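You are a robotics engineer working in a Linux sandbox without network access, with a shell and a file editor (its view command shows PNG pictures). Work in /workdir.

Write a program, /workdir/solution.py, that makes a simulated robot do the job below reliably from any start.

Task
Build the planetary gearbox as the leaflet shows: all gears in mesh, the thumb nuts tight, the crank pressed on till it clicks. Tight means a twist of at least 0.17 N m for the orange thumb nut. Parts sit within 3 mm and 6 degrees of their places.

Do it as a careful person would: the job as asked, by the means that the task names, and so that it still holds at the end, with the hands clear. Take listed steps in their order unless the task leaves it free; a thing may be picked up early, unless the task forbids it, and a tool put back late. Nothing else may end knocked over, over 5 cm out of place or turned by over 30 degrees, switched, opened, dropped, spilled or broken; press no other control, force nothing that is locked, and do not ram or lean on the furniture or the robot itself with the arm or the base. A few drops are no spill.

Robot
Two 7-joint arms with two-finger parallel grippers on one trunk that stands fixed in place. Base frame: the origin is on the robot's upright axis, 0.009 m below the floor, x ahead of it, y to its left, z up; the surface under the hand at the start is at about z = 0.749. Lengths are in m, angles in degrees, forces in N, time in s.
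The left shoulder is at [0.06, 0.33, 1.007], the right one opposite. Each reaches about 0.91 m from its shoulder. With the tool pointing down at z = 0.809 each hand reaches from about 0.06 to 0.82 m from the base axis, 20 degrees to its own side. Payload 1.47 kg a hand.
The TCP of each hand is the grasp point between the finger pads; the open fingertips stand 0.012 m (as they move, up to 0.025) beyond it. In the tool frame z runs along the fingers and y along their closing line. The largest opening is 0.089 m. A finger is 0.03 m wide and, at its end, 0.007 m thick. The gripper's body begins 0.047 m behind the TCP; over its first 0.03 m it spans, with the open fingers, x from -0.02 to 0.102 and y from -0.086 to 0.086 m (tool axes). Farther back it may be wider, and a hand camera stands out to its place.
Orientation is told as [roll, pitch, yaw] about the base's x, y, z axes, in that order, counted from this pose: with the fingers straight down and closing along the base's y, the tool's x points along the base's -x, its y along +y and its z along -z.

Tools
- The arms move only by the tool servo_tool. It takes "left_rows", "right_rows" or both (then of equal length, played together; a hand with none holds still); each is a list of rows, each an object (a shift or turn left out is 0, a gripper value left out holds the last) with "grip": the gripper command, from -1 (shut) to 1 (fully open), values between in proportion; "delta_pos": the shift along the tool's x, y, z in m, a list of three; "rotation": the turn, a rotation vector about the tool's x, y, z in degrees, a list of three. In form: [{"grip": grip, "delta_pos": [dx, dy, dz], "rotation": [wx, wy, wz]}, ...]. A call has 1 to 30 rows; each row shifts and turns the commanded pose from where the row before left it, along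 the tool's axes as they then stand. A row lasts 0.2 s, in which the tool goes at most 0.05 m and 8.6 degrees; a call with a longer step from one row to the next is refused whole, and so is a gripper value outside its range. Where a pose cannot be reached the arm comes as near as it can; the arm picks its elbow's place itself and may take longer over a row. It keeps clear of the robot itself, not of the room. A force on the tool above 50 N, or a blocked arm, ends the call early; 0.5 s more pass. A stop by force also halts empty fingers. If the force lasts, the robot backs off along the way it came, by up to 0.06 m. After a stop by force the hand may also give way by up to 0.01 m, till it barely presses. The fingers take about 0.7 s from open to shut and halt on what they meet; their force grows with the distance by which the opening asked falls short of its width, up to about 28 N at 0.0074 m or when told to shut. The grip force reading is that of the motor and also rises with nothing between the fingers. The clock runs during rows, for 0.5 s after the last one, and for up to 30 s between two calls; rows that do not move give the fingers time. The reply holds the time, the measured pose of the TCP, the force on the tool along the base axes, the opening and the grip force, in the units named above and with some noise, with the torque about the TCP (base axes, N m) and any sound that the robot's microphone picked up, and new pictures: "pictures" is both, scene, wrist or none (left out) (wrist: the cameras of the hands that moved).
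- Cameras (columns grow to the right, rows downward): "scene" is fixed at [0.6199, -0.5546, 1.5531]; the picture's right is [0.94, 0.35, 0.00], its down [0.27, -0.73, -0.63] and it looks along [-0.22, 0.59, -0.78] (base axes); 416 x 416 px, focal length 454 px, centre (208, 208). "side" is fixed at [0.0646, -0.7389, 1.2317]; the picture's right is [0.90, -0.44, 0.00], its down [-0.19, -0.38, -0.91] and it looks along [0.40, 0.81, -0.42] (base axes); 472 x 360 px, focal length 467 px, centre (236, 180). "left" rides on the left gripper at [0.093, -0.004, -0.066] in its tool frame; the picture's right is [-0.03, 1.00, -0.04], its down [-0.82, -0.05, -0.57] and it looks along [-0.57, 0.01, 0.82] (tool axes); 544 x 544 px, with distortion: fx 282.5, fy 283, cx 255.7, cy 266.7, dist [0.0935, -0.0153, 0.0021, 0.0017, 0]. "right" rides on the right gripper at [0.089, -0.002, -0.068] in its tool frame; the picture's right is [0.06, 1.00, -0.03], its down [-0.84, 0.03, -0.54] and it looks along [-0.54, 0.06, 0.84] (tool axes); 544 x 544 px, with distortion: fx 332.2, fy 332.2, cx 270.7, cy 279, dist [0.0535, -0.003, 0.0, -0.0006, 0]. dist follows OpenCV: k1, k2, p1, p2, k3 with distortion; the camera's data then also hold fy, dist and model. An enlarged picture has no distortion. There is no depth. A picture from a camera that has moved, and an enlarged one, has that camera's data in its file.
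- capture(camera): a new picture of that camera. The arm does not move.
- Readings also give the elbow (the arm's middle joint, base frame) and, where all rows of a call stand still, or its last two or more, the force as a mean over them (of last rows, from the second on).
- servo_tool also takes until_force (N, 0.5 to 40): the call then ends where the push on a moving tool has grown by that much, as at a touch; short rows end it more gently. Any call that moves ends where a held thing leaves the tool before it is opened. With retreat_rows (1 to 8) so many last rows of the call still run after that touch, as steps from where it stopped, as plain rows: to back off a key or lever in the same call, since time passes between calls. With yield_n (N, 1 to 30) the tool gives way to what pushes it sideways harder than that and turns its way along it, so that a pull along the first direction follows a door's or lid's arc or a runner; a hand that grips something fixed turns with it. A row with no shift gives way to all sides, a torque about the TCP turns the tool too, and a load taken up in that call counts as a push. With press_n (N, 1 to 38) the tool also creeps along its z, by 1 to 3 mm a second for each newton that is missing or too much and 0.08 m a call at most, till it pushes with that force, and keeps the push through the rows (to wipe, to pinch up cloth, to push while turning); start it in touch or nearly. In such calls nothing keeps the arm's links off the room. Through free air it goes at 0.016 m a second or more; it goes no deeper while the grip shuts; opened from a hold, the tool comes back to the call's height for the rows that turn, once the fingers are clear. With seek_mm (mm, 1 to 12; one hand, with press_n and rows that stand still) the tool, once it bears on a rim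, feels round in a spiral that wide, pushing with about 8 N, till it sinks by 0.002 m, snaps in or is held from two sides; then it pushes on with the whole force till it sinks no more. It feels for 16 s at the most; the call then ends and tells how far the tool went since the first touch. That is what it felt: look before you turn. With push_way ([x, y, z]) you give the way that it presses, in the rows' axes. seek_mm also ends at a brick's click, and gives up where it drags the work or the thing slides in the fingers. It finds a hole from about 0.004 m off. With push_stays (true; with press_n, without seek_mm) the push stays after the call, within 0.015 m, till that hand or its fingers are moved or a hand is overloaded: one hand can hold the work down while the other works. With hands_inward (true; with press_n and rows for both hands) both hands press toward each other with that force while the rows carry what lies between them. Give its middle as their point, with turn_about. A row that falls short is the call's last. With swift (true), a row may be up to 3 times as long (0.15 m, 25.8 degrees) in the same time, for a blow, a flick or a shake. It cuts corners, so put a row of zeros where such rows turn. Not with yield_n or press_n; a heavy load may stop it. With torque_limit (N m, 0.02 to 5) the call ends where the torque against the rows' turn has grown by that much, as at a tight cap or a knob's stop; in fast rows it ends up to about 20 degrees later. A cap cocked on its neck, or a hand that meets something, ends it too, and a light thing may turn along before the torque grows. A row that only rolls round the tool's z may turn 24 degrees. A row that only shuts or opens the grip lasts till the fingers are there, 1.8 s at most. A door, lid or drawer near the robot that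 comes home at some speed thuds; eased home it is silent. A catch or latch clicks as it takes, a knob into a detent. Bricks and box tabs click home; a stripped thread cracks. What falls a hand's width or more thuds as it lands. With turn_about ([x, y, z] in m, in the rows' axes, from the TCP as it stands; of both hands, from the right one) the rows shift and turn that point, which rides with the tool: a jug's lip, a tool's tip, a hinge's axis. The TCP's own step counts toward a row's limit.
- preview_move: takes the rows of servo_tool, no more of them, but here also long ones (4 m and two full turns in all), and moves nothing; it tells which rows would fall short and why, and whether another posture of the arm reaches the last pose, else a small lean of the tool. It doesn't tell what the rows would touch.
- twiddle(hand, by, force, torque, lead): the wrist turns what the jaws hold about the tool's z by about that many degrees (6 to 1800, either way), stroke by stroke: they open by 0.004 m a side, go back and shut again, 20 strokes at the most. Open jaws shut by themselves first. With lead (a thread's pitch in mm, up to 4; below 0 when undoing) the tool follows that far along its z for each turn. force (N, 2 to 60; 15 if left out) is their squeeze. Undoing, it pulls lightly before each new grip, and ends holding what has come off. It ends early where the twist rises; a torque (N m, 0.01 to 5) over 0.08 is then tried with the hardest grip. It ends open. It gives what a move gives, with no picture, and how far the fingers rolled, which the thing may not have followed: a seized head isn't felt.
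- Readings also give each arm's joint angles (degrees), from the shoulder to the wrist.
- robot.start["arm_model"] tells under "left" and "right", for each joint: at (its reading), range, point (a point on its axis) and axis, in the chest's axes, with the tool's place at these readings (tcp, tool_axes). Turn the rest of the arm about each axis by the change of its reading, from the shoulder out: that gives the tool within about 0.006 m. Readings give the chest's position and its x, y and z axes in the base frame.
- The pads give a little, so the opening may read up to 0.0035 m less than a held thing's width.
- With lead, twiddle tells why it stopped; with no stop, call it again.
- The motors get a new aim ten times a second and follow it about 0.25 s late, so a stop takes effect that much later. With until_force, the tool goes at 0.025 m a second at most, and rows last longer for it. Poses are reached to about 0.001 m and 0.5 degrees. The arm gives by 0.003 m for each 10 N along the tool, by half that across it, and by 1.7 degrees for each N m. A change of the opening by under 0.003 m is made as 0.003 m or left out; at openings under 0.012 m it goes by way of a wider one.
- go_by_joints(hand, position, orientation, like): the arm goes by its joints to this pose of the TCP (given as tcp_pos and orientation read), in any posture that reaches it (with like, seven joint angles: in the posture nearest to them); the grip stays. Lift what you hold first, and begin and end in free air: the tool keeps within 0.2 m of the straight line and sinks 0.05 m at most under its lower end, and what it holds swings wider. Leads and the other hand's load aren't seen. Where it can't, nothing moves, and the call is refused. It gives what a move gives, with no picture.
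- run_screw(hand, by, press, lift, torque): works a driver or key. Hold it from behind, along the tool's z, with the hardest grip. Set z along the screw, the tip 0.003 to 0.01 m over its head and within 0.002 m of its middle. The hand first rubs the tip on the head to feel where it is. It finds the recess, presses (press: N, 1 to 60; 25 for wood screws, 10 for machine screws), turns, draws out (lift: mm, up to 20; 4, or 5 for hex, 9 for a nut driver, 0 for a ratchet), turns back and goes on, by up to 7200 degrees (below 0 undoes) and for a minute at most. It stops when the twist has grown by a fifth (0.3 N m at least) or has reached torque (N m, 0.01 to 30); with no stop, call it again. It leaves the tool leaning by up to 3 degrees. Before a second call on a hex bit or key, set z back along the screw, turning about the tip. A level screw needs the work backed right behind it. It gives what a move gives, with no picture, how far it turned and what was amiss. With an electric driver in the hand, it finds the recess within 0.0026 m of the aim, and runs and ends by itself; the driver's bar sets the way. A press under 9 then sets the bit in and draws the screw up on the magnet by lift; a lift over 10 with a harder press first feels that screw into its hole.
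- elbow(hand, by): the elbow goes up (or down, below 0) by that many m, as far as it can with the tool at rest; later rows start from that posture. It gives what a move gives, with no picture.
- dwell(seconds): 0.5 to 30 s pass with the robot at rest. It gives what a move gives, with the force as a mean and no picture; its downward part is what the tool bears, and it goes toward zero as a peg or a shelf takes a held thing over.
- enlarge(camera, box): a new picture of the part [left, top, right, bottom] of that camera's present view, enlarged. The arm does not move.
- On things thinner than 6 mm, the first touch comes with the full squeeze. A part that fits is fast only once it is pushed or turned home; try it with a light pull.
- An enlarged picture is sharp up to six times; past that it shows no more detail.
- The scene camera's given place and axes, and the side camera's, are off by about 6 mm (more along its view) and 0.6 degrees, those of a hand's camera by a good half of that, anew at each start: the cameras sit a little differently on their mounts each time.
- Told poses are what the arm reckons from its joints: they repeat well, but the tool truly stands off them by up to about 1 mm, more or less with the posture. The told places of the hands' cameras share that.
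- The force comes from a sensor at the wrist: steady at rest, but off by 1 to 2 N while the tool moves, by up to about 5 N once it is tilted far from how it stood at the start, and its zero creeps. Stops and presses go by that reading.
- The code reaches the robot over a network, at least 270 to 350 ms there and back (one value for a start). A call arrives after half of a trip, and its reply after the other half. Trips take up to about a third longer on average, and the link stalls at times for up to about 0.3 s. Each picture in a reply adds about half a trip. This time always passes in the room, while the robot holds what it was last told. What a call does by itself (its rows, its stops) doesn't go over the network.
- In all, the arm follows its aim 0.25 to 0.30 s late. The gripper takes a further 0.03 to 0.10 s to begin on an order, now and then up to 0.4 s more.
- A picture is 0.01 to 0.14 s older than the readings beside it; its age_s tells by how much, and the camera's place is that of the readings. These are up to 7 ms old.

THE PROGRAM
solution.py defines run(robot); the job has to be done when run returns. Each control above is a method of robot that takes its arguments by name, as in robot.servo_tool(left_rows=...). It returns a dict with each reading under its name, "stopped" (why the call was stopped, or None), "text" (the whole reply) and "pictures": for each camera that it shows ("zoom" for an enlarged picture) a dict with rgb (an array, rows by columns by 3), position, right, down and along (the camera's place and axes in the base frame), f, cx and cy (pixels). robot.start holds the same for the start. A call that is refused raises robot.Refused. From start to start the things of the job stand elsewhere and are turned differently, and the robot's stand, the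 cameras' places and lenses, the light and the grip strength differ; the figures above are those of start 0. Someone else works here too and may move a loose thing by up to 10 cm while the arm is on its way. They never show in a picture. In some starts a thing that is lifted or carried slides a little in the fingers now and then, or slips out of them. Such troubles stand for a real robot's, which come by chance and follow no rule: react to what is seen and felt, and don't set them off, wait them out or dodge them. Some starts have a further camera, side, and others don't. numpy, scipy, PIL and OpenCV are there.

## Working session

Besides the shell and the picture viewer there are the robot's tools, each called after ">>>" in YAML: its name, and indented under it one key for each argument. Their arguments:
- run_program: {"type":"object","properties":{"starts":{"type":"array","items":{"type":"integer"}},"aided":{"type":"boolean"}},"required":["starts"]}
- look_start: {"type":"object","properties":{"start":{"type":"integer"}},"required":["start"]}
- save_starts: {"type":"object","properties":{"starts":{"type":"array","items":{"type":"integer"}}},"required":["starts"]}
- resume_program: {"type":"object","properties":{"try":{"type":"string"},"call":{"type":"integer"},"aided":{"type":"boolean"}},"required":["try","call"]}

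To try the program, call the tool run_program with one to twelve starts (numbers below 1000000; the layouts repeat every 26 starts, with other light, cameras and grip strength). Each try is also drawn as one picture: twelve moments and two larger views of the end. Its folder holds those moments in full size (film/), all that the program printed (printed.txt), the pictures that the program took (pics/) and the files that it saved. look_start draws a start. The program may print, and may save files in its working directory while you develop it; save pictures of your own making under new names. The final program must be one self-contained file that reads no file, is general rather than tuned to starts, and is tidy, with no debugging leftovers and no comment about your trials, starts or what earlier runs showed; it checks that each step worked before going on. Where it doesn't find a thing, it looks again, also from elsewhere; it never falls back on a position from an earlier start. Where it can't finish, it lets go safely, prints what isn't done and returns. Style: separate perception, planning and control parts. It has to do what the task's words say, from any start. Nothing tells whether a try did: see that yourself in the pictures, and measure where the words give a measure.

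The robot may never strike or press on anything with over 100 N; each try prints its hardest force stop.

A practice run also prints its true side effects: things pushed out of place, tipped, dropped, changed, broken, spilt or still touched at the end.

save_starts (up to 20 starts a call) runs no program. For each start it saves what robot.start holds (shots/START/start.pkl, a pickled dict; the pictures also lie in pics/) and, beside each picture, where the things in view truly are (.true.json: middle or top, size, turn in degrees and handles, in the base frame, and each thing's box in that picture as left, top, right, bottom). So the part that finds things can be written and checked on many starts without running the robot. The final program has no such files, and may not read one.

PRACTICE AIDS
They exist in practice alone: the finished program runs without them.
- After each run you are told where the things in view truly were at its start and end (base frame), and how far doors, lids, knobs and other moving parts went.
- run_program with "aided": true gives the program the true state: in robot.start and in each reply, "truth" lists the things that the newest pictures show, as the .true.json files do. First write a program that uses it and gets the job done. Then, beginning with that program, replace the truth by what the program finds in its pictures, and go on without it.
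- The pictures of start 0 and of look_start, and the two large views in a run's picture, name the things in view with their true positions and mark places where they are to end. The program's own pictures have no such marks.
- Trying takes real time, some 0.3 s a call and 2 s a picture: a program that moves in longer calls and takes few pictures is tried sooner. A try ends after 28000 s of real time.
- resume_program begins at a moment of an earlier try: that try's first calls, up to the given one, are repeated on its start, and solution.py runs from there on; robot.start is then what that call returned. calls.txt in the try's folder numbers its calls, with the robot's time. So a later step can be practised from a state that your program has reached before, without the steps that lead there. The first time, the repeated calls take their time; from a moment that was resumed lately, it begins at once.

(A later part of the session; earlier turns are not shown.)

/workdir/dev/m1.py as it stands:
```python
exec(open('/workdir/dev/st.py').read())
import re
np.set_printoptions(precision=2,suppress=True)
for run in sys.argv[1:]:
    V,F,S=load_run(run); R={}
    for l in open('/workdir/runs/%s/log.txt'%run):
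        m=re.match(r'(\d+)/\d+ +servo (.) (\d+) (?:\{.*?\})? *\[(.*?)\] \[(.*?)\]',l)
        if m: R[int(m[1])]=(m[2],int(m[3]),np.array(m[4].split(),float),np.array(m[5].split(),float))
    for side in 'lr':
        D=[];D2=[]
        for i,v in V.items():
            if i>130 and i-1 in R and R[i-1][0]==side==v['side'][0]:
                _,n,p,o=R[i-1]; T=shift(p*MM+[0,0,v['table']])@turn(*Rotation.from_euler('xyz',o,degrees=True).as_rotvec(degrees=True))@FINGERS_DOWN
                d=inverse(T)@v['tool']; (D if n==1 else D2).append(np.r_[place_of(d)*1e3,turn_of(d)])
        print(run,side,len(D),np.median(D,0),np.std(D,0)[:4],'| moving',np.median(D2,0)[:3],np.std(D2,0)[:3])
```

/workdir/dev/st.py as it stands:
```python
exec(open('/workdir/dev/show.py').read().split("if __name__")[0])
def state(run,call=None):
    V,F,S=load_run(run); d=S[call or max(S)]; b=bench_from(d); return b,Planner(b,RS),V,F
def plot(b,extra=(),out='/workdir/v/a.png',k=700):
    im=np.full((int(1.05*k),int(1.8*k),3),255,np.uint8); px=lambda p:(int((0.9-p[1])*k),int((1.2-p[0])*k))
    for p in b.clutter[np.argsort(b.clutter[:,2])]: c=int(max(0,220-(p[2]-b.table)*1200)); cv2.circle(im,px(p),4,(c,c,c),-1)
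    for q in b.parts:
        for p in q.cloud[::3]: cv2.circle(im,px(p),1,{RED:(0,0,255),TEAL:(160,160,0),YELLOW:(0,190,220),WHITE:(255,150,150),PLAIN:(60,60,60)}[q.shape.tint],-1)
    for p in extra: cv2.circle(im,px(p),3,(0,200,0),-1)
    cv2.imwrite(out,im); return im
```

>>> run_program:
  starts: [30,34,35,39,40,43,42,47,48,50]

```text
start 30: the program ran to its end; ended at 1429 s after 810 calls; force stops 0; side effects: none; picture: runs/045_start30/film.png
truly, at the start (base frame, m): gearbox base middle [0.423, -0.065, 0.768], turned -101.0 degrees; red bearing middle [0.571, 0.125, 0.734], turned -105.0 degrees; red bearing middle [0.474, -0.225, 0.734], turned -174.0 degrees; red bearing middle [0.31, -0.119, 0.734], turned -66.0 degrees; red bearing middle [0.577, -0.186, 0.734], turned -87.0 degrees; red bearing middle [0.526, -0.239, 0.734], turned -134.0 degrees; planet carrier middle [0.48, 0.109, 0.739], turned -55.0 degrees; ring gear middle [0.323, 0.129, 0.742], turned -101.0 degrees; planet gear middle [0.528, -0.378, 0.743], turned 102.0 degrees; planet gear middle [0.46, 0.223, 0.743], turned -79.0 degrees; planet gear middle [0.66, 0.232, 0.743], turned -42.0 degrees; sun gear middle [0.284, -0.024, 0.758], turned 24.0 degrees; three-armed bridge middle [0.441, -0.324, 0.735], turned -69.0 degrees; white spacer middle [0.348, 0.262, 0.739], turned 25.0 degrees; white spacer middle [0.693, -0.357, 0.739], turned 125.0 degrees; white spacer middle [0.249, -0.165, 0.739], turned 134.0 degrees
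truly, at the end (base frame, m): gearbox base middle [0.421, -0.064, 0.768], turned -102.0 degrees; red bearing middle [0.421, -0.063, 0.747], turned -99.0 degrees; red bearing middle [0.394, -0.087, 0.757], turned -148.0 degrees; red bearing middle [0.414, -0.028, 0.757], turned -2.0 degrees; red bearing middle [0.42, -0.064, 0.793], turned -87.0 degrees; red bearing middle [0.455, -0.075, 0.757], turned -134.0 degrees; planet carrier middle [0.43, -0.066, 0.754], turned -19.0 degrees; ring gear middle [0.43, -0.065, 0.756], turned -103.0 degrees; planet gear middle [0.455, -0.075, 0.768], turned 89.0 degrees; planet gear middle [0.414, -0.028, 0.768], turned -93.0 degrees; planet gear middle [0.394, -0.087, 0.768], turned -92.0 degrees; sun gear middle [0.421, -0.064, 0.782], turned 41.0 degrees; three-armed bridge middle [0.438, -0.068, 0.79], turned -102.0 degrees; white spacer middle [0.4, 0.004, 0.777], turned 18.0 degrees; white spacer middle [0.373, -0.116, 0.777], turned 169.0 degrees; white spacer middle [0.49, -0.079, 0.777], turned 141.0 degrees
The gearbox is built.

start 34: the program ran to its end; ended at 1192 s after 733 calls; force stops 0; side effects: none; picture: runs/045_start34/film.png
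truly, at the start (base frame, m): gearbox base middle [0.599, -0.064, 0.785], turned 87.0 degrees; red bearing middle [0.346, 0.178, 0.751], turned 96.0 degrees; red bearing middle [0.352, 0.137, 0.751], turned -65.0 degrees; red bearing middle [0.33, -0.326, 0.751], turned -53.0 degrees; red bearing middle [0.597, 0.115, 0.751], turned -21.0 degrees; red bearing middle [0.384, -0.433, 0.751], turned 12.0 degrees; planet carrier middle [0.353, 0.01, 0.756], turned 43.0 degrees; ring gear middle [0.462, 0.204, 0.759], turned -110.0 degrees; planet gear middle [0.622, 0.202, 0.76], turned -15.0 degrees; planet gear middle [0.641, -0.44, 0.76], turned -101.0 degrees; planet gear middle [0.475, -0.378, 0.76], turned 21.0 degrees; sun gear middle [0.624, -0.254, 0.775], turned 10.0 degrees; three-armed bridge middle [0.469, -0.256, 0.752], turned -95.0 degrees; white spacer middle [0.436, -0.021, 0.756], turned 146.0 degrees; white spacer middle [0.602, 0.245, 0.756], turned 11.0 degrees; white spacer middle [0.509, 0.273, 0.756], turned -77.0 degrees
truly, at the end (base frame, m): gearbox base middle [0.6, -0.067, 0.785], turned 89.0 degrees; red bearing middle [0.615, -0.099, 0.775], turned 90.0 degrees; red bearing middle [0.62, -0.037, 0.775], turned -89.0 degrees; red bearing middle [0.564, -0.064, 0.775], turned -54.0 degrees; red bearing middle [0.594, -0.006, 0.765], turned 68.0 degrees; red bearing middle [0.6, -0.067, 0.765], turned 3.0 degrees; planet carrier middle [0.605, -0.059, 0.771], turned 56.0 degrees; ring gear middle [0.376, 0.165, 0.759], turned -109.0 degrees; planet gear middle [0.622, 0.202, 0.76], turned -15.0 degrees; planet gear middle [0.641, -0.44, 0.76], turned -101.0 degrees; planet gear middle [0.475, -0.378, 0.76], turned 21.0 degrees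; sun gear middle [0.624, -0.254, 0.775], turned 10.0 degrees; three-armed bridge middle [0.469, -0.256, 0.752], turned -95.0 degrees; white spacer middle [0.436, -0.021, 0.756], turned 146.0 degrees; white spacer middle [0.602, 0.245, 0.756], turned 11.0 degrees; white spacer middle [0.509, 0.273, 0.756], turned -77.0 degrees
Stopped, because the ring gear does not go in. Not built in: 1 x bearing, 1 x ring gear, 3 x planet gear, 1 x sun gear, 3 x spacer, 1 x bridge, 3 x thumb nut, 1 x crank.

start 35: the program ran to its end; ended at 1343 s after 793 calls; force stops 0; side effects: none; picture: runs/045_start35/film.png
truly, at the start (base frame, m): gearbox base middle [0.518, -0.078, 0.787], turned -74.0 degrees; red bearing middle [0.593, 0.215, 0.753], turned 150.0 degrees; red bearing middle [0.401, -0.06, 0.753], turned -37.0 degrees; red bearing middle [0.405, -0.246, 0.753], turned -70.0 degrees; red bearing middle [0.708, -0.227, 0.753], turned -121.0 degrees; red bearing middle [0.64, -0.08, 0.753], turned -4.0 degrees; planet carrier middle [0.494, 0.159, 0.759], turned 179.0 degrees; ring gear middle [0.345, 0.144, 0.762], turned 76.0 degrees; planet gear middle [0.623, 0.265, 0.762], turned 162.0 degrees; planet gear middle [0.391, -0.431, 0.762], turned 141.0 degrees; planet gear middle [0.687, -0.009, 0.762], turned 19.0 degrees; sun gear middle [0.807, -0.277, 0.778], turned 156.0 degrees; three-armed bridge middle [0.539, -0.306, 0.754], turned -86.0 degrees; white spacer middle [0.501, -0.411, 0.759], turned 88.0 degrees; white spacer middle [0.554, -0.45, 0.759], turned -22.0 degrees; white spacer middle [0.696, -0.307, 0.759], turned 147.0 degrees
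truly, at the end (base frame, m): gearbox base middle [0.514, -0.075, 0.787], turned -75.0 degrees; red bearing middle [0.549, -0.066, 0.777], turned -20.0 degrees; red bearing middle [0.488, -0.049, 0.777], turned -76.0 degrees; red bearing middle [0.514, -0.075, 0.813], turned -92.0 degrees; red bearing middle [0.504, -0.11, 0.777], turned 48.0 degrees; planet carrier middle [0.507, -0.069, 0.774], turned 134.0 degrees; ring gear middle [0.508, -0.069, 0.776], turned 45.0 degrees; planet gear middle [0.489, -0.049, 0.788], turned 168.0 degrees; planet gear middle [0.549, -0.066, 0.788], turned 135.0 degrees; planet gear middle [0.504, -0.109, 0.788], turned -12.0 degrees; sun gear middle [0.514, -0.075, 0.802], turned 117.0 degrees; three-armed bridge middle [0.531, -0.07, 0.81], turned -75.0 degrees; white spacer middle [0.495, -0.143, 0.797], turned 67.0 degrees; white spacer middle [0.582, -0.057, 0.797], turned -16.0 degrees; white spacer middle [0.463, -0.024, 0.797], turned 135.0 degrees; orange thumb nut middle [0.464, -0.025, 0.821], turned 174.0 degrees
The gearbox is built.

start 39: the program ran to its end; ended at 1733 s after 962 calls; force stops 0; side effects: none; picture: runs/045_start39/film.png
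truly, at the start (base frame, m): gearbox base middle [0.565, 0.031, 0.774], turned -91.0 degrees; red bearing middle [0.515, 0.222, 0.74], turned 85.0 degrees; red bearing middle [0.465, 0.237, 0.74], turned -19.0 degrees; red bearing middle [0.424, 0.21, 0.74], turned -42.0 degrees; red bearing middle [0.442, 0.05, 0.74], turned -41.0 degrees; red bearing middle [0.427, 0.147, 0.74], turned 97.0 degrees; planet carrier middle [0.696, 0.297, 0.746], turned -5.0 degrees; ring gear middle [0.442, 0.371, 0.748], turned -90.0 degrees; planet gear middle [0.617, 0.334, 0.749], turned -174.0 degrees; planet gear middle [0.89, -0.19, 0.749], turned 93.0 degrees; planet gear middle [0.651, 0.215, 0.749], turned -169.0 degrees; sun gear middle [0.709, -0.304, 0.764], turned -77.0 degrees; three-armed bridge middle [0.638, -0.123, 0.741], turned -73.0 degrees; white spacer middle [0.505, -0.172, 0.745], turned -117.0 degrees; white spacer middle [0.673, 0.046, 0.745], turned -17.0 degrees; white spacer middle [0.717, 0.437, 0.745], turned -120.0 degrees
truly, at the end (base frame, m): gearbox base middle [0.564, 0.036, 0.774], turned -95.0 degrees; red bearing middle [0.551, 0.069, 0.764], turned 59.0 degrees; red bearing middle [0.564, 0.036, 0.8], turned -18.0 degrees; red bearing middle [0.601, 0.031, 0.764], turned -48.0 degrees; red bearing middle [0.564, 0.036, 0.754], turned -44.0 degrees; red bearing middle [0.542, 0.007, 0.764], turned 93.0 degrees; planet carrier middle [0.574, 0.034, 0.761], turned -8.0 degrees; ring gear middle [0.573, 0.035, 0.762], turned -95.0 degrees; planet gear middle [0.542, 0.007, 0.774], turned -177.0 degrees; planet gear middle [0.601, 0.03, 0.774], turned 92.0 degrees; planet gear middle [0.551, 0.069, 0.774], turned -179.0 degrees; sun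 gear middle [0.564, 0.036, 0.788], turned -30.0 degrees; three-armed bridge middle [0.582, 0.035, 0.797], turned -95.0 degrees; white spacer middle [0.635, 0.029, 0.783], turned -125.0 degrees; white spacer middle [0.523, -0.022, 0.783], turned 33.0 degrees; white spacer middle [0.534, 0.101, 0.783], turned -116.0 degrees
The gearbox is built.

start 40: the program ran to its end; ended at 2269 s after 1118 calls; force stops 0; side effects: none; picture: runs/045_start40/film.png
truly, at the start (base frame, m): gearbox base middle [0.545, -0.031, 0.772], turned -102.0 degrees; red bearing middle [0.439, -0.193, 0.738], turned -83.0 degrees; red bearing middle [0.431, 0.088, 0.738], turned -7.0 degrees; red bearing middle [0.483, 0.137, 0.738], turned -106.0 degrees; red bearing middle [0.343, 0.071, 0.738], turned -103.0 degrees; red bearing middle [0.353, -0.192, 0.738], turned -139.0 degrees; planet carrier middle [0.602, 0.184, 0.744], turned -169.0 degrees; ring gear middle [0.416, 0.242, 0.746], turned -64.0 degrees; planet gear middle [0.596, 0.334, 0.747], turned 29.0 degrees; planet gear middle [0.297, 0.151, 0.747], turned -168.0 degrees; planet gear middle [0.709, -0.205, 0.747], turned 169.0 degrees; sun gear middle [0.577, -0.401, 0.762], turned -2.0 degrees; three-armed bridge middle [0.55, -0.233, 0.739], turned -91.0 degrees; white spacer middle [0.392, -0.125, 0.743], turned 139.0 degrees; white spacer middle [0.53, 0.29, 0.743], turned 80.0 degrees; white spacer middle [0.376, -0.031, 0.743], turned 53.0 degrees
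truly, at the end (base frame, m): gearbox base middle [0.543, -0.033, 0.772], turned -104.0 degrees; red bearing middle [0.542, -0.032, 0.798], turned -83.0 degrees; red bearing middle [0.518, -0.058, 0.762], turned -12.0 degrees; red bearing middle [0.578, -0.043, 0.762], turned -106.0 degrees; red bearing middle [0.543, -0.033, 0.752], turned -103.0 degrees; red bearing middle [0.534, 0.002, 0.762], turned 141.0 degrees; planet carrier middle [0.537, -0.039, 0.758], turned -136.0 degrees; ring gear middle [0.551, -0.035, 0.76], turned -104.0 degrees; planet gear middle [0.534, 0.002, 0.772], turned 20.0 degrees; planet gear middle [0.518, -0.058, 0.772], turned -159.0 degrees; planet gear middle [0.578, -0.043, 0.772], turned 169.0 degrees; sun gear middle [0.542, -0.032, 0.786], turned -37.0 degrees; three-armed bridge middle [0.559, -0.037, 0.795], turned -104.0 degrees; white spacer middle [0.611, -0.05, 0.781], turned 141.0 degrees; white spacer middle [0.493, -0.084, 0.781], turned 80.0 degrees; white spacer middle [0.523, 0.035, 0.781], turned 51.0 degrees
Stopped, because no crank can be got at. Not built in: 1 x crank.

start 43: the program ran to its end; ended at 1405 s after 783 calls; force stops 0; side effects: none; picture: runs/045_start43/film.png
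truly, at the start (base frame, m): gearbox base middle [0.471, 0.074, 0.778], turned -87.0 degrees; red bearing middle [0.471, 0.212, 0.744], turned 104.0 degrees; red bearing middle [0.604, 0.166, 0.744], turned 26.0 degrees; red bearing middle [0.301, -0.03, 0.744], turned 16.0 degrees; red bearing middle [0.412, -0.254, 0.744], turned 134.0 degrees; red bearing middle [0.309, 0.072, 0.744], turned -94.0 degrees; planet carrier middle [0.667, 0.394, 0.75], turned 32.0 degrees; ring gear middle [0.323, 0.393, 0.753], turned 89.0 degrees; planet gear middle [0.359, 0.285, 0.753], turned -49.0 degrees; planet gear middle [0.585, 0.343, 0.753], turned 1.0 degrees; planet gear middle [0.578, 0.238, 0.753], turned -12.0 degrees; sun gear middle [0.702, -0.237, 0.769], turned 1.0 degrees; three-armed bridge middle [0.471, -0.122, 0.746], turned -75.0 degrees; white spacer middle [0.363, -0.183, 0.75], turned -58.0 degrees; white spacer middle [0.319, 0.149, 0.75], turned 132.0 degrees; white spacer middle [0.277, -0.239, 0.75], turned -88.0 degrees
truly, at the end (base frame, m): gearbox base middle [0.469, 0.07, 0.778], turned -90.0 degrees; red bearing middle [0.452, 0.102, 0.768], turned 100.0 degrees; red bearing middle [0.45, 0.04, 0.768], turned 55.0 degrees; red bearing middle [0.505, 0.069, 0.768], turned 17.0 degrees; red bearing middle [0.468, 0.07, 0.804], turned 137.0 degrees; red bearing middle [0.469, 0.07, 0.758], turned -95.0 degrees; planet carrier middle [0.478, 0.07, 0.765], turned -2.0 degrees; ring gear middle [0.464, 0.077, 0.767], turned 30.0 degrees; planet gear middle [0.505, 0.069, 0.779], turned -55.0 degrees; planet gear middle [0.45, 0.04, 0.779], turned 5.0 degrees; planet gear middle [0.452, 0.102, 0.779], turned -23.0 degrees; sun gear middle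 [0.468, 0.07, 0.793], turned 6.0 degrees; three-armed bridge middle [0.486, 0.07, 0.801], turned -90.0 degrees; white spacer middle [0.539, 0.07, 0.788], turned -56.0 degrees; white spacer middle [0.433, 0.132, 0.788], turned 132.0 degrees; white spacer middle [0.433, 0.009, 0.788], turned -46.0 degrees
The gearbox is built.

start 42: the program ran to its end; ended at 246 s after 138 calls; force stops 0; side effects: none; picture: runs/045_start42/film.png
truly, at the start (base frame, m): gearbox base middle [0.758, 0.135, 0.781], turned -94.0 degrees; red bearing middle [0.64, 0.189, 0.747], turned 122.0 degrees; red bearing middle [0.598, 0.051, 0.747], turned 74.0 degrees; red bearing middle [0.941, 0.118, 0.747], turned -118.0 degrees; red bearing middle [0.605, 0.089, 0.747], turned 74.0 degrees; red bearing middle [0.925, 0.031, 0.747], turned 98.0 degrees; planet carrier middle [0.929, 0.264, 0.753], turned 174.0 degrees; ring gear middle [0.714, 0.387, 0.755], turned -146.0 degrees; planet gear middle [0.653, -0.147, 0.756], turned 17.0 degrees; planet gear middle [0.907, 0.499, 0.756], turned 6.0 degrees; planet gear middle [1.04, 0.418, 0.756], turned -145.0 degrees; sun gear middle [0.64, -0.088, 0.771], turned 120.0 degrees; three-armed bridge middle [0.753, -0.054, 0.748], turned -81.0 degrees; white spacer middle [0.881, 0.43, 0.752], turned -58.0 degrees; white spacer middle [0.588, -0.078, 0.752], turned -80.0 degrees; white spacer middle [0.726, -0.22, 0.752], turned 120.0 degrees
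truly, at the end (base frame, m): gearbox base middle [0.758, 0.135, 0.781], turned -94.0 degrees; red bearing middle [0.64, 0.189, 0.747], turned 122.0 degrees; red bearing middle [0.598, 0.051, 0.747], turned 74.0 degrees; red bearing middle [0.941, 0.118, 0.747], turned -118.0 degrees; red bearing middle [0.605, 0.089, 0.747], turned 74.0 degrees; red bearing middle [0.925, 0.031, 0.747], turned 98.0 degrees; planet carrier middle [0.929, 0.264, 0.753], turned 174.0 degrees; ring gear middle [0.714, 0.387, 0.755], turned -146.0 degrees; planet gear middle [0.653, -0.147, 0.756], turned 17.0 degrees; planet gear middle [0.907, 0.499, 0.756], turned 6.0 degrees; planet gear middle [1.04, 0.418, 0.756], turned -145.0 degrees; sun gear middle [0.64, -0.088, 0.771], turned 120.0 degrees; three-armed bridge middle [0.753, -0.054, 0.748], turned -81.0 degrees; white spacer middle [0.881, 0.43, 0.752], turned -58.0 degrees; white spacer middle [0.588, -0.078, 0.752], turned -80.0 degrees; white spacer middle [0.726, -0.22, 0.752], turned 120.0 degrees
Stopped, because no bearing can be got at. Not built in: 5 x bearing, 1 x planet carrier, 1 x ring gear, 3 x planet gear, 1 x sun gear, 3 x spacer, 1 x bridge, 3 x thumb nut, 1 x crank.

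start 47: the program ran to its end; ended at 1320 s after 782 calls; force stops 0; side effects: none; picture: runs/045_start47/film.png
truly, at the start (base frame, m): gearbox base middle [0.545, 0.206, 0.787], turned -97.0 degrees; red bearing middle [0.557, 0.398, 0.753], turned -10.0 degrees; red bearing middle [0.456, 0.36, 0.753], turned 125.0 degrees; red bearing middle [0.397, 0.126, 0.753], turned 59.0 degrees; red bearing middle [0.324, 0.003, 0.753], turned -24.0 degrees; red bearing middle [0.388, -0.17, 0.753], turned 174.0 degrees; planet carrier middle [0.647, 0.333, 0.759], turned -55.0 degrees; ring gear middle [0.446, 0.46, 0.761], turned 82.0 degrees; planet gear middle [0.569, -0.213, 0.762], turned -121.0 degrees; planet gear middle [0.693, 0.197, 0.762], turned 154.0 degrees; planet gear middle [0.62, 0.011, 0.762], turned -143.0 degrees; sun gear middle [0.659, 0.1, 0.777], turned -159.0 degrees; three-armed bridge middle [0.459, 0.021, 0.754], turned -105.0 degrees; white spacer middle [0.582, 0.47, 0.758], turned 51.0 degrees; white spacer middle [0.375, 0.207, 0.758], turned -22.0 degrees; white spacer middle [0.671, 0.506, 0.758], turned -107.0 degrees
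truly, at the end (base frame, m): gearbox base middle [0.544, 0.207, 0.787], turned -100.0 degrees; red bearing middle [0.531, 0.24, 0.777], turned -20.0 degrees; red bearing middle [0.522, 0.179, 0.777], turned 98.0 degrees; red bearing middle [0.58, 0.201, 0.777], turned 94.0 degrees; red bearing middle [0.544, 0.207, 0.767], turned -30.0 degrees; red bearing middle [0.544, 0.207, 0.813], turned 172.0 degrees; planet carrier middle [0.553, 0.205, 0.773], turned -9.0 degrees; ring gear middle [0.542, 0.215, 0.775], turned 20.0 degrees; planet gear middle [0.58, 0.201, 0.787], turned -132.0 degrees; planet gear middle [0.522, 0.179, 0.787], turned 168.0 degrees; planet gear middle [0.531, 0.24, 0.787], turned -133.0 degrees; sun gear middle [0.544, 0.207, 0.801], turned -170.0 degrees; three-armed bridge middle [0.561, 0.203, 0.81], turned -100.0 degrees; white spacer middle [0.499, 0.152, 0.796], turned 55.0 degrees; white spacer middle [0.614, 0.194, 0.796], turned -38.0 degrees; white spacer middle [0.52, 0.274, 0.796], turned -116.0 degrees
The gearbox is built.

start 48: the program ran to its end; ended at 1388 s after 802 calls; force stops 0; side effects: none; picture: runs/045_start48/film.png
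truly, at the start (base frame, m): gearbox base middle [0.551, 0.061, 0.783], turned -99.0 degrees; red bearing middle [0.384, 0.107, 0.749], turned 170.0 degrees; red bearing middle [0.445, 0.351, 0.749], turned -137.0 degrees; red bearing middle [0.469, -0.081, 0.749], turned 165.0 degrees; red bearing middle [0.358, -0.346, 0.749], turned -137.0 degrees; red bearing middle [0.372, 0.045, 0.749], turned 84.0 degrees; planet carrier middle [0.6, 0.208, 0.755], turned -97.0 degrees; ring gear middle [0.475, 0.242, 0.758], turned -79.0 degrees; planet gear middle [0.601, 0.299, 0.758], turned -103.0 degrees; planet gear middle [0.664, -0.069, 0.758], turned -87.0 degrees; planet gear middle [0.662, 0.305, 0.758], turned -143.0 degrees; sun gear middle [0.713, -0.148, 0.774], turned 10.0 degrees; three-armed bridge middle [0.584, -0.208, 0.75], turned -101.0 degrees; white spacer middle [0.334, 0.174, 0.755], turned 37.0 degrees; white spacer middle [0.597, 0.372, 0.755], turned 44.0 degrees; white spacer middle [0.397, -0.089, 0.755], turned -107.0 degrees
truly, at the end (base frame, m): gearbox base middle [0.543, 0.058, 0.783], turned -106.0 degrees; red bearing middle [0.543, 0.058, 0.763], turned 161.0 degrees; red bearing middle [0.518, 0.032, 0.773], turned 158.0 degrees; red bearing middle [0.543, 0.057, 0.809], turned -148.0 degrees; red bearing middle [0.578, 0.047, 0.773], turned 70.0 degrees; planet carrier middle [0.537, 0.051, 0.77], turned -136.0 degrees; ring gear middle [0.551, 0.055, 0.772], turned -106.0 degrees; planet gear middle [0.578, 0.047, 0.784], turned -105.0 degrees; planet gear middle [0.518, 0.032, 0.784], turned -103.0 degrees; planet gear middle [0.535, 0.093, 0.784], turned -163.0 degrees; sun gear middle [0.543, 0.057, 0.798], turned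 -3.0 degrees; three-armed bridge middle [0.56, 0.053, 0.806], turned -106.0 degrees; white spacer middle [0.525, 0.127, 0.793], turned 35.0 degrees; white spacer middle [0.492, 0.008, 0.793], turned 37.0 degrees; white spacer middle [0.611, 0.038, 0.793], turned -106.0 degrees; orange thumb nut middle [0.492, 0.008, 0.817], turned -35.0 degrees
The gearbox is built.

start 50: the program ran to its end; ended at 1432 s after 783 calls; force stops 0; side effects: none; picture: runs/045_start50/film.png
truly, at the start (base frame, m): gearbox base middle [0.5, 0.051, 0.786], turned -92.0 degrees; red bearing middle [0.365, -0.004, 0.752], turned 90.0 degrees; red bearing middle [0.619, -0.093, 0.752], turned 26.0 degrees; red bearing middle [0.268, -0.301, 0.752], turned 60.0 degrees; red bearing middle [0.335, 0.109, 0.752], turned 110.0 degrees; red bearing middle [0.32, -0.324, 0.752], turned 73.0 degrees; planet carrier middle [0.625, 0.231, 0.758], turned -111.0 degrees; ring gear middle [0.382, 0.287, 0.761], turned -136.0 degrees; planet gear middle [0.65, 0.04, 0.761], turned -174.0 degrees; planet gear middle [0.582, 0.328, 0.761], turned -29.0 degrees; planet gear middle [0.692, 0.355, 0.761], turned 9.0 degrees; sun gear middle [0.533, -0.337, 0.777], turned -61.0 degrees; three-armed bridge middle [0.462, -0.206, 0.753], turned -90.0 degrees; white spacer middle [0.337, -0.059, 0.758], turned 18.0 degrees; white spacer middle [0.587, -0.152, 0.758], turned -149.0 degrees; white spacer middle [0.343, 0.07, 0.758], turned 82.0 degrees
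truly, at the end (base frame, m): gearbox base middle [0.495, 0.051, 0.786], turned -97.0 degrees; red bearing middle [0.496, 0.051, 0.766], turned 83.0 degrees; red bearing middle [0.479, 0.083, 0.776], turned -11.0 degrees; red bearing middle [0.495, 0.05, 0.812], turned 60.0 degrees; red bearing middle [0.532, 0.049, 0.776], turned 170.0 degrees; red bearing middle [0.476, 0.02, 0.776], turned 131.0 degrees; planet carrier middle [0.491, 0.043, 0.773], turned -123.0 degrees; ring gear middle [0.504, 0.05, 0.775], turned -97.0 degrees; planet gear middle [0.477, 0.02, 0.786], turned -165.0 degrees; planet gear middle [0.531, 0.049, 0.786], turned -46.0 degrees; planet gear middle [0.479, 0.083, 0.786], turned 15.0 degrees; sun gear middle [0.495, 0.05, 0.8], turned -63.0 degrees; three-armed bridge middle [0.513, 0.048, 0.809], turned -97.0 degrees; white spacer middle [0.452, -0.006, 0.796], turned 16.0 degrees; white spacer middle [0.468, 0.115, 0.796], turned -155.0 degrees; white spacer middle [0.566, 0.041, 0.796], turned 72.0 degrees
The gearbox is built.
```

```bash
cd /workdir && dev/D 045 200 | cut -c1-900; grep -h -E "LOOSEN|RETIGHT" runs/045_start{30,35,39,43,47}/log.txt | cut -c1-150; python3 dev/m1.py 045_start30 045_start35 045_start39 | cut -c1-70; dev/R2 045 | cut -c1-120
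```

```text
start30 seated 19 810/1428 wall 3825 relays 1 | 
start34 seated 5 733/1192 wall 2008 relays 1 | 183[0]:bearing has left fingers; 204[0]:bearing has left fingers; 374[5]:ring gear sits badly in fingers; 440[5]:ring gear does not go in; 450[5]:ring gear is not between fingers as planned; 517[5]:ri
start35 seated 19 793/1343 wall 3138 relays 2 | 328[5]:ring gear has left fingers
start39 seated 19 962/1733 wall 4334 relays 10 | 546[14]:bearing is not between fingers as planned; 559[14]:bearing is not between fingers as planned; 867[18]:arm stopped on its way; 883[18]:crank is not between fingers as planned
start40 seated 18 1118/2269 wall 4895 relays 1 | 718[18]:crank is not where it was; 831[18]:no crank can be got at; 874[18]:no crank can be got at; 916[18]:no crank can be got at; 955[18]:no crank can be got at; 998[18]:no crank can be got at; 1038[
start42 seated 0 138/246 wall 303 relays 0 | 136[0]:no bearing can be got at; 136[0]:no bearing can be got at; 136[0]:no bearing can be got at; 136[0]:no bearing can be got at; 136[0]:no bearing can be got at; 136[0]:no bearing can be got at; 13
start43 seated 19 783/1405 wall 3624 relays 1 | 744[18]:crank has left fingers
start47 seated 19 782/1320 wall 3479 relays 2 | 
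start48 seated 19 802/1388 wall 3576 relays 2 | 783[18]:crank is not home
start50 seated 19 783/1432 wall 3501 relays 2 | 
740/1302 LOOSEN [0.02, -0.03, -0.16, -0.18, -0.19, -0.11, -0.2, -0.17, -0.15, -0.11, -0.12, -0.11]
747/1310 RETIGHT True
764/1340 LOOSEN [0.01, -0.04, -0.22, -0.17, -0.19, -0.21, -0.21, -0.18, -0.16, -0.08, -0.16, -0.06]
771/1349 RETIGHT True
725/1238 LOOSEN [-0.02, -0.04, -0.19, -0.21, -0.16, -0.16, -0.2, -0.17, -0.2, -0.22, -0.08, -0.18]
732/1246 RETIGHT True
748/1266 LOOSEN [-0.03, -0.04, -0.18, -0.09, -0.29, -0.28, -0.16, -0.15, -0.12, -0.19, -0.23, -0.13]
755/1274 RETIGHT True
817/1483 LOOSEN [0.02, 0.01, -0.17, -0.2, -0.18, -0.16, -0.22, -0.11, -0.08, -0.11, -0.16, -0.17]
824/1492 RETIGHT True
844/1531 LOOSEN [-0.01, -0.08, -0.23, -0.25, -0.19, -0.24, -0.16, -0.2, -0.14, -0.2, -0.2, -0.13]
851/1540 RETIGHT True
694/1223 LOOSEN [0.02, -0.12, -0.26, -0.25, -0.25, -0.17, -0.24, -0.23, -0.17, -0.18, -0.2, -0.1]
701/1232 RETIGHT True
717/1254 LOOSEN [0.01, 0.07, -0.16, -0.21, -0.22, -0.19, -0.22, -0.17, -0.1, -0.16, -0.18, -0.07]
724/1263 RETIGHT True
711/1201 LOOSEN [-0.01, 0.03, -0.15, -0.27, -0.29, -0.24, -0.19, -0.18, -0.23, -0.17, -0.19, -0.18]
718/1209 RETIGHT True
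734/1229 LOOSEN [-0.01, -0.1, -0.22, -0.26, -0.23, -0.26, -0.2, -0.23, -0.2, -0.15, -0.17, -0.18]
741/1237 RETIGHT True
045_start30 l 33 [ 0.01 -0.04  0.08 -0.01  0.02  0.01] [0.19 0.17 0.19
045_start30 r 19 [-0.04  0.08  0.11  0.06 -0.06  0.01] [0.14 0.15 0.2 
045_start35 l 17 [ 0.   -0.01 -0.06 -0.02  0.   -0.02] [0.17 0.19 0.16
045_start35 r 28 [-0.01 -0.01  0.01  0.   -0.   -0.02] [0.14 0.15 0.17
045_start39 l 33 [-0.01 -0.13 -0.04  0.03 -0.02  0.  ] [0.2  0.2  0.19
045_start39 r 31 [-0.05  0.03  0.06  0.02  0.02  0.01] [0.17 0.17 0.3 
30 200 carrier l 110 4.4 (-0.3,0.2)0.1
30 428 spacer l 124 34.9 (-0.9,-0.3)-0.2
30 453 spacer r -116 35.4 (-0.8,-0.1)35.0 (0.6,-0.1)35.9 (-0.1,-1.2)-0.1
30 511 bridge r 169 17.9 (-0.3,-0.3)17.8 (1.3,0.2)19.2 (0.5,-0.7)18.2 (0.6,0.4)18.4 (-1.0,0.4)0.8
30 679 umb nut l 153 8.1 (-0.9,-0.2)5.2
34 384 ng gear r 147 59.9 (0.0,0.2)59.6 (1.6,-1.0)61.2 (0.9,-1.1)60.8 (1.0,0.6)60.1 (0.2,0.3)7.5 (-0.9,0.0)7.0 (1.5,-0.6
34 463 ng gear r -93 6.4 (0.1,0.1)6.2 (-0.1,-0.2)7.1 (-0.7,-0.8)6.7 (0.2,0.8)7.4 (-0.3,1.6)7.2 (-2.4,-0.6)7.3 (-0.4,-0.3
34 539 ng gear r 88 6.5 (-1.3,0.1)6.7 (1.9,-0.6)6.4 (0.6,-1.0)6.7 (-0.3,0.3)6.8 (-1.7,0.8)6.8 (-0.6,-1.1)6.6 (0.7,-1.8)5
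34 606 ng gear l 28 6.8 (0.4,-0.0)7.0 (-0.1,-0.3)7.0 (-0.0,-1.0)6.9 (0.9,0.4)7.1 (0.2,1.0)6.8 (-2.0,-1.2)7.0 (-0.1,-1.5)
34 679 ng gear l -152 7.1 (-1.8,0.3)6.9 (1.5,0.1)6.9 (0.1,0.2)7.0 (-0.5,1.1)6.8 (-2.0,1.8)7.1 (-0.7,-0.5)6.8 (0.5,-0.3)6
35 656 umb nut l -120 7.9 (-0.9,-0.4)5.1
39 494 bridge r 180 17.4 (-0.9,-0.9)18.4 (0.9,-0.3)17.5 (0.5,-0.8)17.3 (0.7,0.1)16.8 (-0.5,0.8)17.5 (-0.2,-0.3)0.1
39 619 umb nut r -165 7.6 (-0.7,0.2)5.0
39 685 umb nut l 131 7.9 (-1.3,-0.2)5.3
39 755 umb nut r -109 8.0 (-0.6,-0.6)5.5
39 905 crank r 102 9.4 (-1.9,-0.9)12.0 (1.0,-0.3)2.8 (0.9,-1.0)3.1 (1.3,-0.8)2.6 (0.5,-0.2)3.9 (0.1,-1.6)4.4 (1.7,-1.2)2
40 520 umb nut r -88 7.7 (-0.7,-0.8)5.0
43 291 ng gear l -147 59.6 (-0.3,-0.3)58.7 (-0.7,-0.2)0.3
43 385 un gear r -157 15.6 (-0.0,0.3)14.5 (1.2,0.6)-0.3
43 415 spacer l -177 35.4 (-1.3,0.0)-0.4
43 578 umb nut r -73 7.7 (-1.2,-0.1)4.4
43 632 umb nut r -104 8.0 (-1.4,-0.6)4.9
47 315 et gear l 111 2.9 (-0.6,0.2)-1.2
47 580 umb nut l 37 7.5 (-0.6,-0.3)8.0 (0.7,0.0)7.8 (-0.1,-0.5)8.1 (0.0,1.0)5.2
48 355 et gear l 160 2.8 (-0.5,0.8)-0.8
48 444 spacer l -129 36.5 (-1.5,0.2)37.3 (0.7,-0.4)35.5 (0.6,-1.1)0.4
48 478 spacer l 171 35.4 (-1.1,-0.0)-0.0
50 347 et gear l 95 2.7 (-1.3,-0.6)-1.2
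50 637 umb nut l -171 8.0 (-0.3,-0.8)5.7
```

```bash
cd /workdir && grep -l -i crack runs/*/log.txt runs/*/printed.txt runs/*/calls.txt 2>/dev/null | head; cat dev/T; dev/T 045_start30 2>&1 | cut -c1-220 | head -20; grep -h twidd runs/*/log.txt | grep -o "torque': [0-9.]*" | sort | uniq -c
```

```text
#!/usr/bin/env python3
import sys,glob,re
for d in sorted(glob.glob('/workdir/runs/%s*'%sys.argv[1]),key=lambda d:int(d.split('start')[1])):
    on=False; st=0; strokes=0
    for l in open(d+'/log.txt'):
        if 'RUN_DOWN' in l: strokes=0; st=0
        if 'torque_limit' in l: strokes+=1; st+='torque grew' in l
        if 'TIGHTEN' in l: on=True; T=[]; c=l.split('/')[0]
        elif on and 'servo' in l: T.append(round(100*float(re.search(r' T(-?[\d.]+)',l)[1])))
        elif on:
            on=False
            if max(T)>int(sys.argv[2] if len(sys.argv)>2 else 7): print(d.split('_')[-1],c,'strokes',strokes,'stops',st,*T)
start30 608 strokes 8 stops 1 -3 13 7 17 19 22 22 25 31 1
start30 657 strokes 16 stops 2 -1 13 18 21 17 21 27 31 25 1
start30 710 strokes 24 stops 3 6 14 18 14 24 28 30 25 2
start30 741 strokes 24 stops 3 1 19 27 28 30 1
start30 765 strokes 24 stops 3 6 24 27 25 32 2
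      1 torque': 0.06
      5 torque': 0.24
```

```bash
cd /workdir && W=130 dev/L 045_34 176 262 "[A-Z]{4}|fit" | grep -v "TOUCH" | head -90
```

```text
177 fit bearing (597.0 114.6 0.0 y11.1 t0.0) d [-0.4 0.3 0.] dy-0.0 s0.92
181 FIND_LOAD [0. 0. 0. 0.3 0.3 4.]
182 fit bearing (596.8 113.4 0.1 y15.2 t0.1) d [-0.4 -0.2 0.1] dy0.0 s0.93
182 INSERT seat:bearing[601.1 -63.6 14.3] 11.4599
183 SETBACK the bearing has left the fingers
183 SEARCH
183 SEARCH_GEARBOX
183 LOOK_ROUND [0.6 -0.1 0.8] 0.1150 ((-110, 0), (0, 20), (0, 0), (110, 0))
191 FIND_GEARBOX
192 fit gearbox base (598.8 -64.6 -0.1 y56.6 t0.0) d [-2.3 -1.1 -0.] dy0.2 s0.93
192 fit [185, 187, 189, 191] bearing (605.6 -46.8 14.0 y5.7 t3.4) d [0.9 1.4 -2.4] dy-0.0 s0.87
192 fit [185, 187, 189, 191] bearing (605.9 -47.1 13.9 y17.9 t1.2) d [-0.4 1.7 -2.7] dy-0.0 s0.84
192 fit [185, 187, 189, 191] bearing (605.6 -46.3 14.5 y-16.0 t8.6) d [0.7 0.1 -2.1] dy0.0 s0.82
192 fit [185, 187, 189, 191] bearing (606.1 -46.5 14.4 y-18.1 t7.9) d [-0. 0.8 -2.2] dy0.0 s0.71
192 fit [185, 187, 189, 191] bearing (605.6 -46.7 14.1 y-5.1 t3.7) d [-0.3 0.4 -2.3] dy-0.0 s0.87
192 fit [185, 187, 189, 191] bearing (605.7 -46.7 14.1 y-4.3 t3.4) d [-0.1 -1.3 -2.5] dy-0.0 s0.85
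192 fit [185, 187, 189, 191] bearing (605.3 -46.5 14.5 y-5.0 t8.0) d [0.7 -0.2 -2.1] dy-0.0 s0.81
192 fit [185, 187, 189, 191] bearing (605.3 -46.7 14.4 y-5.5 t5.8) d [0.5 1.3 -2.2] dy-0.0 s0.81
192 fit [185, 187, 189, 191] bearing (605.6 -46.7 14.1 y-5.1 t3.7) d [-0.3 0.4 -2.3] dy0.0 s0.87
192 fit [185, 187, 189, 191] bearing (605.3 -46.5 14.5 y-4.7 t7.9) d [0.7 -0.2 -2.1] dy-0.0 s0.81
192 fit [185, 187, 189, 191] bearing (605.7 -46.7 14.1 y-3.9 t3.4) d [-0.1 -1.3 -2.5] dy0.0 s0.86
192 fit [185, 187, 189, 191] bearing (605.3 -46.7 14.4 y-5.5 t5.7) d [0.6 1.3 -2.2] dy0.0 s0.81
192 fit [185, 187, 189, 191] bearing (605.7 -46.9 14.0 y17.2 t1.6) d [-0.4 -0.9 -2.5] dy-0.0 s0.87
192 fit [185, 187, 189, 191] bearing (605.8 -47.5 14.2 y-21.8 t5.5) d [-0.1 0.4 -2.4] dy0.0 s0.76
192 fit [185, 187, 189, 191] bearing (606.0 -47.1 13.9 y-4.7 t2.1) d [-1.3 -0.1 -2.7] dy-0.0 s0.83
192 fit [185, 187, 189, 191] bearing (605.3 -47.1 14.5 y-6.6 t5.0) d [0.7 -0.3 -2.1] dy-0.0 s0.72
192 fit [185, 187, 189, 191] bearing (605.8 -47.0 13.8 y4.2 t0.8) d [0.1 -0.2 -0.1] dy0.0 s0.87
192 fit [185, 187, 189, 191] bearing (605.8 -47.0 13.9 y-5.1 t0.9) d [0.1 -0.3 -0.2] dy-0.0 s0.87
192 fit [185, 187, 189, 191] bearing (605.8 -47.0 13.9 y-5.0 t0.9) d [0.1 -0.3 -0.2] dy-0.0 s0.87
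192 LOOK_ROUND [0.6 -0.1 0.7] 0.1500 ((120, 0), (0, 0), (-120, 0))
192 SEARCH_ALL_OVER
192 SEARCH
192 LOOK_ROUND [0.6 -0.1 0.7] 0.1500 ((140, 20), (50, 0), (-50, 0), (-140, 0)
192 SEARCH_ALL_OVER
192 TAKE_OUT 
192 SHIFT_ANY 
192 SHIFT_PART bearing(605.8 -47.0 13.9 y-5.0 t0.9) T(R c4.3 open36 goal(570.0 100.0 0.0 y-5.0 t0.0))
192 PICK bearing(605.8 -47.0 13.9 y-5.0 t0.9) T(R c4.3 open36 goal(570.0 100.0 0.0 y-5.0 t0.0)) (570.0 100.0 0.0 y-5.0 t0.0)
192 PARK left
193 FIND_PART bearing(605.8 -47.0 13.9 y-5.0 t0.9) (608.0 -44.5 43.7 y54.8 t15.4)
194 UNWIND
198 fit bearing (606.3 -47.5 13.9 y-3.3 t0.9) d [0.6 -0.5 0.] dy0.0 s0.97
202 LIFT_OUT bearing(606.3 -47.5 13.9 y-5.0 t0.9)
203 SET_DOWN
204 SETBACK the bearing has left the fingers
204 SEARCH
204 LOOK_ROUND [0.6 0. 0.7] 0.1500 ((110, 0), (0, 0), (0, 20), (-110, 0))
211 fit bearing (258.2 74.7 0.7 y8.4 t0.0) d [-19.3 -1.3 0.7] dy-0.0 s0.18
211 fit bearing (274.9 85.6 6.7 y0.1 t89.9) d [-2.6 6.1 -4.4] dy0.0 s0.69
211 SEARCH_ALL_OVER
211 SEARCH
211 LOOK_ROUND [0.6 -0.1 0.7] 0.1500 ((120, 0), (0, 0), (-120, 0))
211 SEARCH_ALL_OVER
211 PLACE seat:bearing[598.8 -64.6 14.3] None
211 FETCH seat:bearing[598.8 -64.6 14.3]
211 PICK bearing(386.7 -432.9 -0.0 y18.7 t0.0) T(R c2.6 open36 goal(598.8 -64.6 14.3 y11.6 t0.0)) (386.7 -432.9 -0.0 y18.7 t0.0)
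211 FIND_PART bearing(386.7 -432.9 -0.0 y18.7 t0.0) (386.7 -432.9 26.8 y63.7 t0.0)
213 fit bearing (384.4 -434.1 0.0 y23.1 t0.0) d [-2.3 -1.2 0.] dy-0.0 s0.94
217 FIND_LOAD [0. 0. 0. 0.3 0.3 4.]
218 fit bearing (384.1 -434.6 0.5 y21.1 t0.5) d [0.2 -0.7 0.5] dy-0.0 s0.99
218 INSERT seat:bearing[598.8 -64.6 14.3] 11.6329
219 FIND_LOAD
220 fit bearing (598.3 -64.6 95.9 y11.8 t0.4) d [0.1 0. 0.5] dy-0.0 s0.93
220 FIND_GEARBOX
221 fit gearbox base (599.2 -65.4 -0.0 y56.5 t0.0) d [0.4 -0.8 0.1] dy-0.1 s0.98
221 FIND_PIN seat:bearing[599.2 -65.4 14.3]
222 fit pin (599.1 -65.7 26.0 y0.0 t0.0) d [-0.1 -0.3 0.] dy0.0 s0.93
222 fit pin (599.1 -65.7 26.0 y0.0 t0.0) d [-0.1 -0.3 0.] dy0.0 s0.93
222 fit pin (599.1 -65.7 26.0 y0.0 t0.0) d [-0.1 -0.3 0.] dy0.0 s0.93
225 SUNK 24.1
226 PRESS_HOME bearing(599.8 -65.5 38.4 y11.7 t0.1) seat:bearing[599.1 -65.7 14.3] (599.8 -65.5 65.1 y56.6 t0.0)
245 INSPECT bearing(599.8 -65.5 14.9 y11.7 t0.1)
248 fit [246, 248] bearing (599.0 -65.5 14.8 y19.6 t0.3) d [0. 0. -0.1] dy-0.0 s0.98
248 fit [246, 248] bearing (599.0 -65.5 14.8 y21.0 t0.3) d [0.3 0.6 1.9] dy0.0 s0.97
248 fit [246, 248] bearing (599.0 -65.5 14.8 y18.8 t0.2) d [-0.1 -0.3 -2.1] dy-0.0 s0.97
248 SEATED bearing [-0.1 0.2 0.5] t0.3
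249 CHECKPOINT 249 seat 1 wall 447
249 PLACE seat:planet carrier[599. -65.5 15.3] None
249 FETCH seat:planet carrier[599. -65.5 15.3]
249 PICK planet carrier(346.8 3.6 -0.0 y42.7 t0.0) T(R c1.3 open34 goal(599.0 -65.5 15.3 y56.5 t0.0)) (346.8 3.6 -0.0 y42.7 t0.0)
249 FIND_PART planet carrier(346.8 3.6 -0.0 y42.7 t0.0) (354.0 -28.6 27.2 y102.7 t0.0)
251 fit planet carrier (346.9 3.4 0.2 y42.5 t0.0) d [0.1 -0.2 0.2] dy-0.2 s1.00
255 FIND_LOAD [0. 0. 0. 0.3 0.3 4.]
256 fit planet carrier (347.3 3.5 0.8 y42.7 t0.1) d [0.3 0.2 0.7] dy0.2 s0.99
256 INSERT seat:planet carrier[599. -65.5 15.3] 56.4844
257 FIND_LOAD
258 fit planet carrier (599.2 -66.1 94.9 y56.2 t0.2) d [-0.7 -0.1 0.] dy-0.1 s0.99
258 FIND_GEARBOX
259 fit gearbox base (598.7 -65.9 -0.1 y56.6 t0.0) d [-0.4 -0.5 -0.1] dy0.2 s0.87
259 FIND_PIN seat:planet carrier[598.7 -65.9 15.3]
```

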